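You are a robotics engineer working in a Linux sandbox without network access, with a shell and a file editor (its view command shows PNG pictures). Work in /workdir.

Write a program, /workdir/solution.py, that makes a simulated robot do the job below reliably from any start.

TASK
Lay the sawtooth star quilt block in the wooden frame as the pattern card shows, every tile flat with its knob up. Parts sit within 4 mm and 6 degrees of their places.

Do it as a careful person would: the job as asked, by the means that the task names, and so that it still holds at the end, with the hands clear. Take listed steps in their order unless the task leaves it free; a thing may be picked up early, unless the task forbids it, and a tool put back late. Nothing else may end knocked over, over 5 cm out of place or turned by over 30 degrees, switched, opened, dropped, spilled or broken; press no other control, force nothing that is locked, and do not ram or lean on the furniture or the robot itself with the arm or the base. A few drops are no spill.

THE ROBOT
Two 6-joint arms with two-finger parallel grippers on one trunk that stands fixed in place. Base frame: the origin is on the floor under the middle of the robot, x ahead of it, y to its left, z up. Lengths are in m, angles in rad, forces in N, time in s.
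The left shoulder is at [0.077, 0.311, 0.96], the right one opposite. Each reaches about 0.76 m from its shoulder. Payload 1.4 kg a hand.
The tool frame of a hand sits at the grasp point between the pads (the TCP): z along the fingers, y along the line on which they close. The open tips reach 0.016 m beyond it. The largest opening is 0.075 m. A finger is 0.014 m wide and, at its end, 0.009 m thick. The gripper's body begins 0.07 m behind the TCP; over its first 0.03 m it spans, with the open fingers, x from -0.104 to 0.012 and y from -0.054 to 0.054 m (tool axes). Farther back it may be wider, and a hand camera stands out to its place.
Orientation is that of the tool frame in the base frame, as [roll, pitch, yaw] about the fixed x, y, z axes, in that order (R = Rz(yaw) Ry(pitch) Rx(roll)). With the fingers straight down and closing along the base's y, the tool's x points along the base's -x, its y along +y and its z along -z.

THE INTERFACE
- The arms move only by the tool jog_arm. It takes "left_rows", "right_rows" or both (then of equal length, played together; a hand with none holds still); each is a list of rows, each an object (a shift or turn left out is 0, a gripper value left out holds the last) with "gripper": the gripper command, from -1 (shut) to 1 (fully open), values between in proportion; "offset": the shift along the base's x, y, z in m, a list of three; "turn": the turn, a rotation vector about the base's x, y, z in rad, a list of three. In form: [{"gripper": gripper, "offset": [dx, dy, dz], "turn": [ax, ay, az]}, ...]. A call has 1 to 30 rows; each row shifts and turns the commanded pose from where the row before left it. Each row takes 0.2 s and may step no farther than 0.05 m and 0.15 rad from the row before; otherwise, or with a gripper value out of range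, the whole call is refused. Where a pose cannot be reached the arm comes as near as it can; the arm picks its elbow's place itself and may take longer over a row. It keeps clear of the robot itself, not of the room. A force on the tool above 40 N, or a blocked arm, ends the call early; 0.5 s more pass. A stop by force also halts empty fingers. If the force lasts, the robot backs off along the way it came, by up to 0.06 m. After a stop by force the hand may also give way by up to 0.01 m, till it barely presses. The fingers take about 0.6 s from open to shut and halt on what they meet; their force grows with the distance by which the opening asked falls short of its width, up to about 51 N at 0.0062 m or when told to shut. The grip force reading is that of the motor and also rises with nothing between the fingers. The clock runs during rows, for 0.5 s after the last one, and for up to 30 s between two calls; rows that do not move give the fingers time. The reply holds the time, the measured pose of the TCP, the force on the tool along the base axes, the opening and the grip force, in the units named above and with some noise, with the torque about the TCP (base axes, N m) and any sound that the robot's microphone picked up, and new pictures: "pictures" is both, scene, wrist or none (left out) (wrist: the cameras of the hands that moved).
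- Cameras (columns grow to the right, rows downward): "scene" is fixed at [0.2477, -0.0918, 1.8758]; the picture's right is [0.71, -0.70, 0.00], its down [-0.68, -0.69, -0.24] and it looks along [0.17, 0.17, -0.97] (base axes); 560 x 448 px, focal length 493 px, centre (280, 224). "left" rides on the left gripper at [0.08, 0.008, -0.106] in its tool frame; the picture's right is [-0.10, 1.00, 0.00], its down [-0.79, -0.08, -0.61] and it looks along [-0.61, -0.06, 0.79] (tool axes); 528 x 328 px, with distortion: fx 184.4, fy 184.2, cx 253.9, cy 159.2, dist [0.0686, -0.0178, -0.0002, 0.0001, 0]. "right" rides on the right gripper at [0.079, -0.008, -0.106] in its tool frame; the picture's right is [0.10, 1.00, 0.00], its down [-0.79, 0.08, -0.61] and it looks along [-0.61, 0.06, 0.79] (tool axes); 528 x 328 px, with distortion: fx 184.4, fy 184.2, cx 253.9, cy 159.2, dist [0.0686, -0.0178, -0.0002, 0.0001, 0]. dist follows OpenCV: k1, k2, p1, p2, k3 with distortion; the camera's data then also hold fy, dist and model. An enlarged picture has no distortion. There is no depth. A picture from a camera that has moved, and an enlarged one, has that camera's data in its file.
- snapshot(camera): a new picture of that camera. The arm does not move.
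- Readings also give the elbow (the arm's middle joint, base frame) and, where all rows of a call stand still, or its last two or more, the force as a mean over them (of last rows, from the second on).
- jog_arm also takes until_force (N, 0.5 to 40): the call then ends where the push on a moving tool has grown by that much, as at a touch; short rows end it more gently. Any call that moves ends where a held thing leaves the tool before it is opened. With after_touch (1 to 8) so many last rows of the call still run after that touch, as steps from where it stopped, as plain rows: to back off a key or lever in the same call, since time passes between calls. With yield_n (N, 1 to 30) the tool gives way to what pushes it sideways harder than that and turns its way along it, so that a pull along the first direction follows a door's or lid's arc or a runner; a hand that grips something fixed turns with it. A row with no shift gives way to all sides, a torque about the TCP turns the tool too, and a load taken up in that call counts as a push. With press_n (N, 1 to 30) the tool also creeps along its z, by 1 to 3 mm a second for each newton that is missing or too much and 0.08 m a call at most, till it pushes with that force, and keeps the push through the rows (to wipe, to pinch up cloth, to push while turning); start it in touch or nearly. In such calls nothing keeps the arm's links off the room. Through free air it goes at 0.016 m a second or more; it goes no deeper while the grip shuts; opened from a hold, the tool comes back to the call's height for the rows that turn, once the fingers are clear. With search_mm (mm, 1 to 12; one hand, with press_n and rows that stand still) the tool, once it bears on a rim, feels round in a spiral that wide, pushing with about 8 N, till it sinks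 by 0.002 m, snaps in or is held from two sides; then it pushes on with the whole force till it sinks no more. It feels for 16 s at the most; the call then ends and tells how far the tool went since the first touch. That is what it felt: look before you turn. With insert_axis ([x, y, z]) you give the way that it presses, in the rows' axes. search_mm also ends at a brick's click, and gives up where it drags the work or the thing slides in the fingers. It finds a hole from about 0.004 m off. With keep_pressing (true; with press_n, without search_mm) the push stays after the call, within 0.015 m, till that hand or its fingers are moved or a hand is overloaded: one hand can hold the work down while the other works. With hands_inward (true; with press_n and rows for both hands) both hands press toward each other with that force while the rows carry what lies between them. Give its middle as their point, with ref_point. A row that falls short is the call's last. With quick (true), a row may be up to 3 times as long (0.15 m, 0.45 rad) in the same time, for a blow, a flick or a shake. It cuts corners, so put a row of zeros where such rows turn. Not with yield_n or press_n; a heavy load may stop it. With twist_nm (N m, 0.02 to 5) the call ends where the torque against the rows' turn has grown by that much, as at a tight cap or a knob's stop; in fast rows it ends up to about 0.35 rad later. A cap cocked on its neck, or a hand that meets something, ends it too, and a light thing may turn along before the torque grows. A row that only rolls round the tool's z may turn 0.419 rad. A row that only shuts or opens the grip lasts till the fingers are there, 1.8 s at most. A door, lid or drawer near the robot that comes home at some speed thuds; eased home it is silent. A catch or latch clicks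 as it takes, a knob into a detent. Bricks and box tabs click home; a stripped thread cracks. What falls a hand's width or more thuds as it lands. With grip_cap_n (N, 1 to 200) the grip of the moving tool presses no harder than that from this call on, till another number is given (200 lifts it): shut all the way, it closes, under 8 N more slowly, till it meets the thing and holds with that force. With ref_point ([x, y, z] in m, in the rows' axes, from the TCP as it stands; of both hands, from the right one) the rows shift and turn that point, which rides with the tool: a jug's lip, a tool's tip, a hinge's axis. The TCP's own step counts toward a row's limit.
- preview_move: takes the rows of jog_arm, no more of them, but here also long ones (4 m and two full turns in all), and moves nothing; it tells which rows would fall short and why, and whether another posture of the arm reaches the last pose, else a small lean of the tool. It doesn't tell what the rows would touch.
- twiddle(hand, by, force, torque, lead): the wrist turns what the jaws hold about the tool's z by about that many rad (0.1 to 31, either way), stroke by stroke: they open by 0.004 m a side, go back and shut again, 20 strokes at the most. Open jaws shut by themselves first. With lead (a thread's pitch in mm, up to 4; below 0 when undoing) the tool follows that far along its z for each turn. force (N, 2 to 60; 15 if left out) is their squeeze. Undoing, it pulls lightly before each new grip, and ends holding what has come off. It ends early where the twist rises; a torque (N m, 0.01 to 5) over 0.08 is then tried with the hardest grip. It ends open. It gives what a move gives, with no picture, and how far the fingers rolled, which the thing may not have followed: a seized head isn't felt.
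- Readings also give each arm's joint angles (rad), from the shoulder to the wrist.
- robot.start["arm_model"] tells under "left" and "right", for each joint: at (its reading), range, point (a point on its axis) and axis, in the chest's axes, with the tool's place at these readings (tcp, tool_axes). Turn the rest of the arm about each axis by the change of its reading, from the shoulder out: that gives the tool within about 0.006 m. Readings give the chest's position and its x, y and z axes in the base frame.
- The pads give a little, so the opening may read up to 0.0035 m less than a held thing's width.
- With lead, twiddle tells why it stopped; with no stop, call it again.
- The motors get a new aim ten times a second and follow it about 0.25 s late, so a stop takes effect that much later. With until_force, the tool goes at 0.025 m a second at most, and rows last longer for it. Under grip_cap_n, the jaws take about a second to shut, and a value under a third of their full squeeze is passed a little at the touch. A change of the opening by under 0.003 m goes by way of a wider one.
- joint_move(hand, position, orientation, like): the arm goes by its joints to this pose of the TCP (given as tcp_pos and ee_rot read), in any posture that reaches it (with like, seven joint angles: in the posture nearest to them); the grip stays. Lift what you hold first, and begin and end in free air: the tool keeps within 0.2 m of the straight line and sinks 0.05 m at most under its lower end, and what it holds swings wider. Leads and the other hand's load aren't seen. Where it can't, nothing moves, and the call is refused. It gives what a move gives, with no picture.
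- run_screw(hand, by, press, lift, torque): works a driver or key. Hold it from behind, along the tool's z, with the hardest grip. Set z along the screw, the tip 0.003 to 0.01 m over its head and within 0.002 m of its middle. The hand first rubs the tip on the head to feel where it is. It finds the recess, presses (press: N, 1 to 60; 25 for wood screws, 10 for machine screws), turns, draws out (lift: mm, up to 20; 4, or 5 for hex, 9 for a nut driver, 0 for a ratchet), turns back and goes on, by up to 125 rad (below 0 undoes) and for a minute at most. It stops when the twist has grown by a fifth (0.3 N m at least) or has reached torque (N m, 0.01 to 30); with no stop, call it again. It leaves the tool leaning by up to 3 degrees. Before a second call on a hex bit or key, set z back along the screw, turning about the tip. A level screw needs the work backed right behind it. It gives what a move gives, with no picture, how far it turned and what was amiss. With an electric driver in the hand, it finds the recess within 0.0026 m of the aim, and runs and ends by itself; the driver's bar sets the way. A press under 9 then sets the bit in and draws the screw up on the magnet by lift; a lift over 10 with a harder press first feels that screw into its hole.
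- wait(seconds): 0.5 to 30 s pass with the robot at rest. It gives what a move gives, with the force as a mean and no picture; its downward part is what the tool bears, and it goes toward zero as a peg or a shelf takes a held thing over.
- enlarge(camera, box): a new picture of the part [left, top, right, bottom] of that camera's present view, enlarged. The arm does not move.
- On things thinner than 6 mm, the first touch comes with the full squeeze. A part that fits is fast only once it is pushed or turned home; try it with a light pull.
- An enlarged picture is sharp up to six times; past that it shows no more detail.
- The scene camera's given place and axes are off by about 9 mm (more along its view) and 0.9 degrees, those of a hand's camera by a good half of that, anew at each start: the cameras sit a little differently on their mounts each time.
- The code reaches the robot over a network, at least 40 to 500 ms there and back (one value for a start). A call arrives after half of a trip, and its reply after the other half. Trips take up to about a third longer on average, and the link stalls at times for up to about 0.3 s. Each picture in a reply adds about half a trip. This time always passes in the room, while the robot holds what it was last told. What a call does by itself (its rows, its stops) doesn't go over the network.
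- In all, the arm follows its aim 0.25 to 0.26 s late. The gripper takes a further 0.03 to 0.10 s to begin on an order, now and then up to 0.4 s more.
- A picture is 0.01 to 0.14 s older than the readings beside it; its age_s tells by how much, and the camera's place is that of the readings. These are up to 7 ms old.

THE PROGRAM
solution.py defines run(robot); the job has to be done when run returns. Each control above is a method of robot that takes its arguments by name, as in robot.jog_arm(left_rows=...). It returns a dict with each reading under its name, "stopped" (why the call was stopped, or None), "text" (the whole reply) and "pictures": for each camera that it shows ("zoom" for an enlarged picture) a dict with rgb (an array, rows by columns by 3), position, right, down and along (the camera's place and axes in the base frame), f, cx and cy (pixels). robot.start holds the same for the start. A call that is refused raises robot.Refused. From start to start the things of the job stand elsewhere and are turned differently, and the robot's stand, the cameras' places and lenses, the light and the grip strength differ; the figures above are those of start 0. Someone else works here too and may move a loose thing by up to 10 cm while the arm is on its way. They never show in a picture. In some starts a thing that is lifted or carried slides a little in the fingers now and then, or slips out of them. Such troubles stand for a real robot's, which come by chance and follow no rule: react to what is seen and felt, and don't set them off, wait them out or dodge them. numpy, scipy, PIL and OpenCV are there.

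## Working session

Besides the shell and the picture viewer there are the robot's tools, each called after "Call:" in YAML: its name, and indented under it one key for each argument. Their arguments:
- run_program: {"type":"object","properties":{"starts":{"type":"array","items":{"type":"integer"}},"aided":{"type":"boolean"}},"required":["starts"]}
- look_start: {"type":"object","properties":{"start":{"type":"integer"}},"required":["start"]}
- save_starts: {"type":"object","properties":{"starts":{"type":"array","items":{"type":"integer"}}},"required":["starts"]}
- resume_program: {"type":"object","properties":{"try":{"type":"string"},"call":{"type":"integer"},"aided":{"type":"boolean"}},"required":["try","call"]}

Start 0 reads:
time_s: 0.0
left_tcp_pos: [0.2615, 0.456, 0.9604]
left_ee_rot: [-3.124, -0.029, -3.126]
left_ft_force: [0.6, 0.4, -0.5]
left_moment: [0.0, -0.01, 0.01]
left_gripper_width: 0.0751
left_finger_force: 0.1
left_joint angles: [-0.569, 0.108, 0.0, 1.796, 1.272, 1.571, -0.552]
left_elbow: [0.1009, 0.3259, 1.2218]
right_tcp_pos: [0.2596, -0.4638, 1.014]
right_ee_rot: [-3.136, -0.008, 3.128]
right_ft_force: [0.9, 0.3, -0.2]
right_moment: [0.01, -0.02, -0.02]
right_gripper_width: 0.075
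right_finger_force: 0.1
right_joint angles: [-0.588, 0.094, 0.0, 1.593, 1.459, 1.58, -0.574]
right_elbow: [0.0982, -0.327, 1.2234]
chest position: [-0.0, 0.0001, 0.96]
chest axes: [[1.0, -0.0002, 0.0], [0.0002, 1.0, 0.0], [0.0, 0.0, 1.0]]
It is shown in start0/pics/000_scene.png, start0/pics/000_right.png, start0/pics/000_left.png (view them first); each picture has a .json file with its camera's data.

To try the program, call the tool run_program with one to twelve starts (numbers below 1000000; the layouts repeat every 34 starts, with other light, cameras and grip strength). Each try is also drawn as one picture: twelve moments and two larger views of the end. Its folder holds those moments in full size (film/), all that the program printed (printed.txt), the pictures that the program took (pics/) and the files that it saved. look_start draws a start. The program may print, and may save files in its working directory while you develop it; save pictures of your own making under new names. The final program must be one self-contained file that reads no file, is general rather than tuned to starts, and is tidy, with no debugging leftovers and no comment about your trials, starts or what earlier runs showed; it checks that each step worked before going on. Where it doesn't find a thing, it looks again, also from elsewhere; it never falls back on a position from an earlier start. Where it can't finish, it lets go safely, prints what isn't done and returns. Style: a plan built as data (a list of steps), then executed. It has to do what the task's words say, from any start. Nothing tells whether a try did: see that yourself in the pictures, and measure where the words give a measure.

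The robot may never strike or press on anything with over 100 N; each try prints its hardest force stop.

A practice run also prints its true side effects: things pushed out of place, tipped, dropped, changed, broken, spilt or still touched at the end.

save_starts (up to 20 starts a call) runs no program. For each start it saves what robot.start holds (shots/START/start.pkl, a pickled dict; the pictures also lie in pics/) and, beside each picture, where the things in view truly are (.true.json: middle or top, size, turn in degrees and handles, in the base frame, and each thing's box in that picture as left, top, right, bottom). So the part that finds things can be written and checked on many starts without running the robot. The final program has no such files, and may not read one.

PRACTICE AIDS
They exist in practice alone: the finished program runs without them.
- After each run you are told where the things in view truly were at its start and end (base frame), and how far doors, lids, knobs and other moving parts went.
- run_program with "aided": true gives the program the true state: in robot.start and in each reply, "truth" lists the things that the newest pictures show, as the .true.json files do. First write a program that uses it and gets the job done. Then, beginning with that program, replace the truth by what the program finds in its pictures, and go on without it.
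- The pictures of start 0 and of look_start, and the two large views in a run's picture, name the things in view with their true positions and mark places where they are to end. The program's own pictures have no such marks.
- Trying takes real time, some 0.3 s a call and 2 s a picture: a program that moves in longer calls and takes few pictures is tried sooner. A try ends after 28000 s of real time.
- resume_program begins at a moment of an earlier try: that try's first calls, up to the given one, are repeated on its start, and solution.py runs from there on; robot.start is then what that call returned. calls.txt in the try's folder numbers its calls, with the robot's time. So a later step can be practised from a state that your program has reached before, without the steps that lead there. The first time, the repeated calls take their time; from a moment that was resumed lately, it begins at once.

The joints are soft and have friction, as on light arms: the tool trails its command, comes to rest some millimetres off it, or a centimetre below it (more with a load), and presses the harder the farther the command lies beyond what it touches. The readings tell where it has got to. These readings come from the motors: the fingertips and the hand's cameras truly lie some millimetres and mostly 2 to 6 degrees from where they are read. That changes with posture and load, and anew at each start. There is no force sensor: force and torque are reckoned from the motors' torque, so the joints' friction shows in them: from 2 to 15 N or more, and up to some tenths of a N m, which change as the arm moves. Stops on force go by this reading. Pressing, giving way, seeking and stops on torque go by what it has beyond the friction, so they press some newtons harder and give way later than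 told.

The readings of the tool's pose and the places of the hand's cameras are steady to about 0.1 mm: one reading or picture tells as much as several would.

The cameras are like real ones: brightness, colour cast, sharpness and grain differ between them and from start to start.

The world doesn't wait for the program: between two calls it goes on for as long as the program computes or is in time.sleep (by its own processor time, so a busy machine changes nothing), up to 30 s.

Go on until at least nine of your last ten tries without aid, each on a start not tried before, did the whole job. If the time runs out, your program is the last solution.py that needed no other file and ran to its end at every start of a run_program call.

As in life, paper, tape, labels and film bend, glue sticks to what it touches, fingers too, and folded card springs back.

```bash
cd /workdir; ls -laR . | head -50; nproc; free -g; python3 -c "import cv2, scipy, numpy; print(cv2.__version__, scipy.__version__, numpy.__version__)"
```

```text
.:
total 16
drwxr-xr-x  4 agent agent 4096 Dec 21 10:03 .
drwxr-xr-x 22 root  root  4096 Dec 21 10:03 ..
drwxr-xr-x  2 agent agent 4096 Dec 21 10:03 pics
drwxr-xr-x  3 agent agent 4096 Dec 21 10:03 start0

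./pics:
total 8
drwxr-xr-x 2 agent agent 4096 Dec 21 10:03 .
drwxr-xr-x 4 agent agent 4096 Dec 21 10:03 ..

./start0:
total 12
drwxr-xr-x 3 agent agent 4096 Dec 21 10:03 .
drwxr-xr-x 4 agent agent 4096 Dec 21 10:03 ..
drwxr-xr-x 2 agent agent 4096 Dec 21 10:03 pics

./start0/pics:
total 908
drwxr-xr-x 2 agent agent   4096 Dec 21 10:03 .
drwxr-xr-x 3 agent agent   4096 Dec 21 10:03 ..
-rw-r--r-- 1 agent agent    279 Jan  1  1970 000_left.json
-rw-r--r-- 1 agent agent 252015 Jan  1  1970 000_left.png
-rw-r--r-- 1 agent agent    276 Jan  1  1970 000_right.json
-rw-r--r-- 1 agent agent 251135 Jan  1  1970 000_right.png
-rw-r--r-- 1 agent agent    199 Jan  1  1970 000_scene.json
-rw-r--r-- 1 agent agent 400111 Jan  1  1970 000_scene.png
2
               total        used        free      shared  buff/cache   available
Mem:               3           0           3           0           0           3
Swap:              0           0           0
4.12.0 1.16.1 2.3.5
```

View /workdir/start0/pics/000_scene.png

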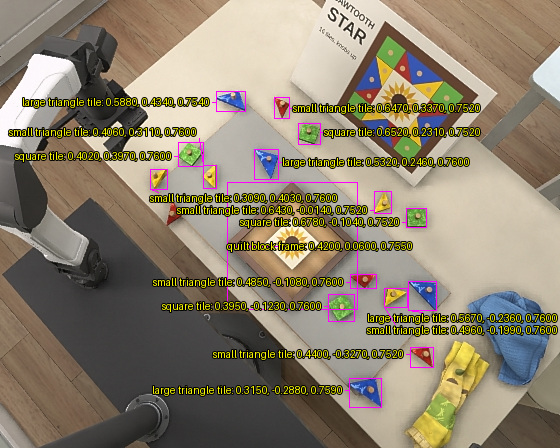

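View /workdir/start0/pics/000_right.png

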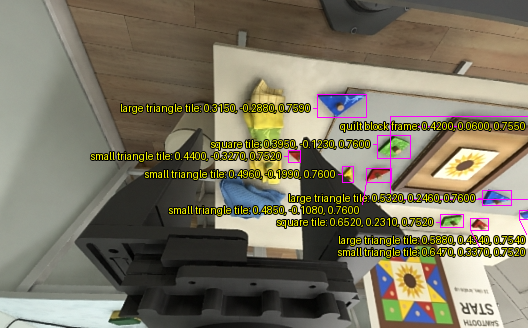

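View /workdir/start0/pics/000_left.png

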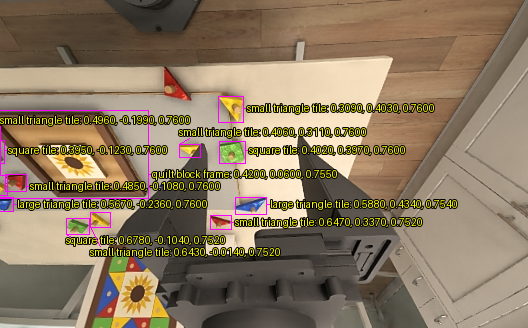

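Call:
save_starts:
  starts: [0,1,2,3,4,5,6,7,8,9,10,11,12,13,14,15,16,17,18,19]

```text
shots/0: start.pkl, pics/000_scene.true.json, pics/000_right.true.json, pics/000_left.true.json
shots/1: start.pkl, pics/000_scene.true.json, pics/000_right.true.json, pics/000_left.true.json
shots/2: start.pkl, pics/000_scene.true.json, pics/000_right.true.json, pics/000_left.true.json
shots/3: start.pkl, pics/000_scene.true.json, pics/000_right.true.json, pics/000_left.true.json
shots/4: start.pkl, pics/000_scene.true.json, pics/000_right.true.json, pics/000_left.true.json
shots/5: start.pkl, pics/000_scene.true.json, pics/000_right.true.json, pics/000_left.true.json
shots/6: start.pkl, pics/000_scene.true.json, pics/000_right.true.json, pics/000_left.true.json
shots/7: start.pkl, pics/000_scene.true.json, pics/000_right.true.json, pics/000_left.true.json
shots/8: start.pkl, pics/000_scene.true.json, pics/000_right.true.json, pics/000_left.true.json
shots/9: start.pkl, pics/000_scene.true.json, pics/000_right.true.json, pics/000_left.true.json
shots/10: start.pkl, pics/000_scene.true.json, pics/000_right.true.json, pics/000_left.true.json
shots/11: start.pkl, pics/000_scene.true.json, pics/000_right.true.json, pics/000_left.true.json
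shots/12: start.pkl, pics/000_scene.true.json, pics/000_right.true.json, pics/000_left.true.json
shots/13: start.pkl, pics/000_scene.true.json, pics/000_right.true.json, pics/000_left.true.json
shots/14: start.pkl, pics/000_scene.true.json, pics/000_right.true.json, pics/000_left.true.json
shots/15: start.pkl, pics/000_scene.true.json, pics/000_right.true.json, pics/000_left.true.json
shots/16: start.pkl, pics/000_scene.true.json, pics/000_right.true.json, pics/000_left.true.json
shots/17: start.pkl, pics/000_scene.true.json, pics/000_right.true.json, pics/000_left.true.json
shots/18: start.pkl, pics/000_scene.true.json, pics/000_right.true.json, pics/000_left.true.json
shots/19: start.pkl, pics/000_scene.true.json, pics/000_right.true.json, pics/000_left.true.json
```

```bash
cd /workdir; cat start0/pics/*.json; ls -R . | head -60
```

```text
{"position": [0.1854, 0.4644, 1.0701], "right": [0.0812, 0.9965, -0.0205], "down": [0.8062, -0.0536, 0.5892], "along": [0.5861, -0.0644, -0.8077], "f": 184.4, "cx": 253.9, "cy": 159.2, "fy": 184.2, "dist": [0.0686, -0.0178, -0.0002, 0.0001, 0], "model": "radial", "age_s": 0.041}{"position": [0.1796, -0.47, 1.1214], "right": [-0.0832, 0.9965, -0.0049], "down": [0.7941, 0.0694, 0.6037], "along": [0.602, 0.0463, -0.7972], "f": 184.4, "cx": 253.9, "cy": 159.2, "fy": 184.2, "dist": [0.0686, -0.0178, -0.0002, 0.0001, 0], "model": "radial", "age_s": 0.046}{"position": [0.2477, -0.0918, 1.8758], "right": [0.7123, -0.7019, 0.0], "down": [-0.6806, -0.6906, -0.2447], "along": [0.1718, 0.1743, -0.9696], "f": 492.6, "cx": 280.0, "cy": 224.0, "age_s": 0.099}.:
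pics
shots
start0

./pics:

./shots:
0
1
10
11
12
13
14
15
16
17
18
19
2
3
4
5
6
7
8
9

./shots/0:
pics
start.pkl

./shots/0/pics:
000_left.json
000_left.png
000_left.true.json
000_right.json
000_right.png
000_right.true.json
000_scene.json
000_scene.png
000_scene.true.json

./shots/1:
pics
start.pkl

./shots/1/pics:
000_left.json
000_left.png
000_left.true.json
000_right.json
000_right.png
000_right.true.json
000_scene.json
000_scene.png
000_scene.true.json

./shots/10:
```

```bash
cd /workdir; cat shots/0/pics/000_scene.true.json; echo; python3 -c "
import pickle
d=pickle.load(open('shots/0/start.pkl','rb'))
for k,v in d.items():
    if k=='pictures':
        for c,p in v.items(): print(c,{a:(b.shape if hasattr(b,'shape') and a=='rgb' else b) for a,b in p.items()})
    else: print(k,repr(v))
"
```

```text
{"time_s": 0.0, "things": [{"name": "quilt block frame", "centre": [0.42, 0.06, 0.755], "size": [0.216, 0.216, 0.015], "yaw": -90.0, "tilt": 0, "foot_top_z": [0.748, 0.763], "box": [227, 182, 357, 309]}, {"name": "square tile", "centre": [0.402, 0.397, 0.76], "size": [0.044, 0.044, 0.024], "yaw": 10.0, "tilt": 0, "foot_top_z": [0.748, 0.772], "box": [178, 142, 203, 166]}, {"name": "square tile", "centre": [0.395, -0.123, 0.76], "size": [0.044, 0.044, 0.024], "yaw": -106.0, "tilt": 0, "foot_top_z": [0.748, 0.772], "box": [328, 294, 354, 321]}, {"name": "square tile", "centre": [0.652, 0.231, 0.752], "size": [0.044, 0.044, 0.024], "yaw": 115.0, "tilt": 0, "foot_top_z": [0.74, 0.764], "box": [298, 123, 320, 144]}, {"name": "square tile", "centre": [0.678, -0.104, 0.752], "size": [0.044, 0.044, 0.024], "yaw": -46.0, "tilt": 0, "foot_top_z": [0.74, 0.764], "box": [406, 208, 426, 227]}, {"name": "large triangle tile", "centre": [0.588, 0.434, 0.754], "size": [0.088, 0.044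, 0.024], "yaw": -72.0, "tilt": 10, "foot_top_z": [0.734, 0.775], "box": [216, 91, 245, 111]}, {"name": "large triangle tile", "centre": [0.315, -0.288, 0.759], "size": [0.088, 0.044, 0.024], "yaw": -79.0, "tilt": 9, "foot_top_z": [0.74, 0.778], "box": [349, 378, 381, 407]}, {"name": "large triangle tile", "centre": [0.532, 0.246, 0.76], "size": [0.088, 0.044, 0.024], "yaw": -107.0, "tilt": 0, "foot_top_z": [0.748, 0.772], "box": [254, 149, 278, 179]}, {"name": "large triangle tile", "centre": [0.567, -0.236, 0.76], "size": [0.088, 0.044, 0.024], "yaw": -93.0, "tilt": 0, "foot_top_z": [0.748, 0.772], "box": [408, 281, 436, 310]}, {"name": "small triangle tile", "centre": [0.309, 0.403, 0.76], "size": [0.044, 0.044, 0.024], "yaw": -18.0, "tilt": 25, "foot_top_z": [0.74, 0.78], "box": [150, 169, 167, 189]}, {"name": "small triangle tile", "centre": [0.643, -0.014, 0.752], "size": [0.044, 0.044, 0.024], "yaw": 152.0, "tilt": 0, "foot_top_z": [0.74, 0.764], "box": [374, 191, 391, 213]}, {"name": "small triangle tile", "centre": [0.406, 0.311, 0.76], "size": [0.044, 0.044, 0.024], "yaw": 2.0, "tilt": 0, "foot_top_z": [0.748, 0.772], "box": [203, 165, 216, 188]}, {"name": "small triangle tile", "centre": [0.496, -0.199, 0.76], "size": [0.044, 0.044, 0.024], "yaw": -58.0, "tilt": 0, "foot_top_z": [0.748, 0.772], "box": [384, 288, 407, 307]}, {"name": "small triangle tile", "centre": [0.485, -0.108, 0.76], "size": [0.044, 0.044, 0.024], "yaw": -175.0, "tilt": 0, "foot_top_z": [0.748, 0.772], "box": [350, 274, 376, 288]}, {"name": "small triangle tile", "centre": [0.647, 0.337, 0.752], "size": [0.044, 0.044, 0.024], "yaw": -71.0, "tilt": 0, "foot_top_z": [0.74, 0.764], "box": [274, 97, 289, 118]}, {"name": "small triangle tile", "centre": [0.44, -0.327, 0.752], "size": [0.044, 0.044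, 0.024], "yaw": -37.0, "tilt": 0, "foot_top_z": [0.74, 0.764], "box": [410, 347, 433, 367]}]}
stopped None
text 'time_s: 0.0\nleft_tcp_pos: [0.2615, 0.456, 0.9604]\nleft_ee_rot: [-3.124, -0.029, -3.126]\nleft_ft_force: [0.6, 0.4, -0.5]\nleft_moment: [0.0, -0.01, 0.01]\nleft_gripper_width: 0.0751\nleft_finger_force: 0.1\nleft_joint angles: [-0.569, 0.108, 0.0, 1.796, 1.272, 1.571, -0.552]\nleft_elbow: [0.1009, 0.3259, 1.2218]\nright_tcp_pos: [0.2596, -0.4638, 1.014]\nright_ee_rot: [-3.136, -0.008, 3.128]\nright_ft_force: [0.9, 0.3, -0.2]\nright_moment: [0.01, -0.02, -0.02]\nright_gripper_width: 0.075\nright_finger_force: 0.1\nright_joint angles: [-0.588, 0.094, 0.0, 1.593, 1.459, 1.58, -0.574]\nright_elbow: [0.0982, -0.327, 1.2234]\nchest position: [-0.0, 0.0001, 0.96]\nchest axes: [[1.0, -0.0002, 0.0], [0.0002, 1.0, 0.0], [0.0, 0.0, 1.0]]'
time_s 0.0
left_tcp_pos [0.2615, 0.456, 0.9604]
left_ee_rot [-3.124, -0.029, -3.126]
left_ft_force [0.6, 0.4, -0.5]
left_moment [0.0, -0.01, 0.01]
left_gripper_width 0.0751
left_finger_force 0.1
left_joint angles [-0.569, 0.108, 0.0, 1.796, 1.272, 1.571, -0.552]
left_elbow [0.1009, 0.3259, 1.2218]
right_tcp_pos [0.2596, -0.4638, 1.014]
right_ee_rot [-3.136, -0.008, 3.128]
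right_ft_force [0.9, 0.3, -0.2]
right_moment [0.01, -0.02, -0.02]
right_gripper_width 0.075
right_finger_force 0.1
right_joint angles [-0.588, 0.094, 0.0, 1.593, 1.459, 1.58, -0.574]
right_elbow [0.0982, -0.327, 1.2234]
chest position [-0.0, 0.0001, 0.96]
chest axes [[1.0, -0.0002, 0.0], [0.0002, 1.0, 0.0], [0.0, 0.0, 1.0]]
scene {'position': array([ 0.2477, -0.0918,  1.8758]), 'right': array([ 0.7123, -0.7019,  0.    ]), 'down': array([-0.6806, -0.6906, -0.2447]), 'along': array([ 0.1718,  0.1743, -0.9696]), 'f': 492.6, 'cx': 280.0, 'cy': 224.0, 'age_s': 0.099, 'rgb': (448, 560, 3)}
right {'position': array([ 0.1796, -0.47  ,  1.1214]), 'right': array([-0.0832,  0.9965, -0.0049]), 'down': array([0.7941, 0.0694, 0.6037]), 'along': array([ 0.602 ,  0.0463, -0.7972]), 'f': 184.4, 'cx': 253.9, 'cy': 159.2, 'fy': 184.2, 'dist': array([ 0.0686, -0.0178, -0.0002,  0.0001,  0.    ]), 'model': 'radial', 'age_s': 0.046, 'rgb': (328, 528, 3)}
left {'position': array([0.1854, 0.4644, 1.0701]), 'right': array([ 0.0812,  0.9965, -0.0205]), 'down': array([ 0.8062, -0.0536,  0.5892]), 'along': array([ 0.5861, -0.0644, -0.8077]), 'f': 184.4, 'cx': 253.9, 'cy': 159.2, 'fy': 184.2, 'dist': array([ 0.0686, -0.0178, -0.0002,  0.0001,  0.    ]), 'model': 'radial', 'age_s': 0.041, 'rgb': (328, 528, 3)}
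arm_model {'left': {'at': [-0.56845, 0.10769, 0.0, 1.79542, 1.27269, 1.57115, -0.55187], 'range': [[-2.58309, 3.01942], [-1.53589, 2.05949], [0.0, 0.0], [0.03491, 3.05433], [-1.53589, 1.53589], [0.03491, 3.10669], [-2.05949, 2.05949]], 'point': [[0.06, 0.3, -0.0409], [0.0769, 0.3107, 0.0], [0.0769, 0.3107, 0.0], [0.1008, 0.326, 0.2625], [0.3124, 0.4612, 0.2393], [0.3436, 0.4811, 0.164], [0.3093, 0.4592, 0.13]], 'axis': [[0.0, 0.0, -1.0], [-0.5383, 0.8427, 0.0], [0.0, 0.0, 0.0], [-0.5383, 0.8427, 0.0], [-0.5383, 0.8427, 0.0], [0.8423, 0.538, -0.0342], [0.029, 0.0181, 0.9994]], 'slides': [False, False, False, False, False, False, False], 'tcp': [0.2615, 0.4562, 0.0004], 'tool_axes': [[-0.9994, -0.0164, 0.0293], [-0.0169, 0.9997, -0.0176], [-0.029, -0.0181, -0.9994]]}, 'right': {'at': [-0.588, 0.0939, 0.0, 1.59366, 1.45875, 1.58005, -0.57404], 'range': [[-2.58309, 3.01942], [-1.53589, 2.05949], [0.0, 0.0], [0.03491, 3.05433], [-1.53589, 1.53589], [0.03491, 3.10669], [-2.05949, 2.05949]], 'point': [[0.06, -0.3, -0.0409], [0.0767, -0.3111, 0.0], [0.0767, -0.3111, 0.0], [0.0973, -0.3248, 0.2628], [0.3055, -0.4637, 0.2939], [0.3381, -0.4854, 0.2197], [0.3049, -0.4637, 0.1846]], 'axis': [[0.0, 0.0, 1.0], [0.5547, 0.8321, 0.0], [0.0, 0.0, 0.0], [0.5547, 0.8321, 0.0], [0.5547, 0.8321, 0.0], [-0.8321, 0.5547, 0.0047], [-0.009, -0.0051, -0.9999]], 'slides': [False, False, False, False, False, False, False], 'tcp': [0.2597, -0.4637, 0.054], 'tool_axes': [[-0.9999, 0.0139, 0.009], [0.0139, 0.9999, -0.0052], [-0.009, -0.0051, -0.9999]]}}
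```

Call:
save_starts:
  starts: [20,21,22,23,24,25,26,27,28,29,30,31,32,33]

```text
shots/20: start.pkl, pics/000_scene.true.json, pics/000_right.true.json, pics/000_left.true.json
shots/21: start.pkl, pics/000_scene.true.json, pics/000_right.true.json, pics/000_left.true.json
shots/22: start.pkl, pics/000_scene.true.json, pics/000_right.true.json, pics/000_left.true.json
shots/23: start.pkl, pics/000_scene.true.json, pics/000_right.true.json, pics/000_left.true.json
shots/24: start.pkl, pics/000_scene.true.json, pics/000_right.true.json, pics/000_left.true.json
shots/25: start.pkl, pics/000_scene.true.json, pics/000_right.true.json, pics/000_left.true.json
shots/26: start.pkl, pics/000_scene.true.json, pics/000_right.true.json, pics/000_left.true.json
shots/27: start.pkl, pics/000_scene.true.json, pics/000_right.true.json, pics/000_left.true.json
shots/28: start.pkl, pics/000_scene.true.json, pics/000_right.true.json, pics/000_left.true.json
shots/29: start.pkl, pics/000_scene.true.json, pics/000_right.true.json, pics/000_left.true.json
shots/30: start.pkl, pics/000_scene.true.json, pics/000_right.true.json, pics/000_left.true.json
shots/31: start.pkl, pics/000_scene.true.json, pics/000_right.true.json, pics/000_left.true.json
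shots/32: start.pkl, pics/000_scene.true.json, pics/000_right.true.json, pics/000_left.true.json
shots/33: start.pkl, pics/000_scene.true.json, pics/000_right.true.json, pics/000_left.true.json
```

```bash
cd /workdir; mkdir -p v; python3 -c "
import cv2, numpy as np
for g in range(0,34,6):
    ims=[cv2.imread(f'shots/{i}/pics/000_scene.png') for i in range(g,min(g+6,34))]
    while len(ims)<6: ims.append(np.zeros_like(ims[0]))
    for i,im in enumerate(ims): cv2.putText(im,str(g+i),(5,25),0,1,(0,0,255),2)
    cv2.imwrite(f'v/m{g}.png',np.vstack([np.hstack(ims[:3]),np.hstack(ims[3:])]))
im=cv2.imread('shots/0/pics/000_scene.png')
cv2.imwrite('v/a.png',cv2.resize(im,None,fx=3,fy=3,interpolation=cv2.INTER_CUBIC))
"
```

```text
(no output)
```

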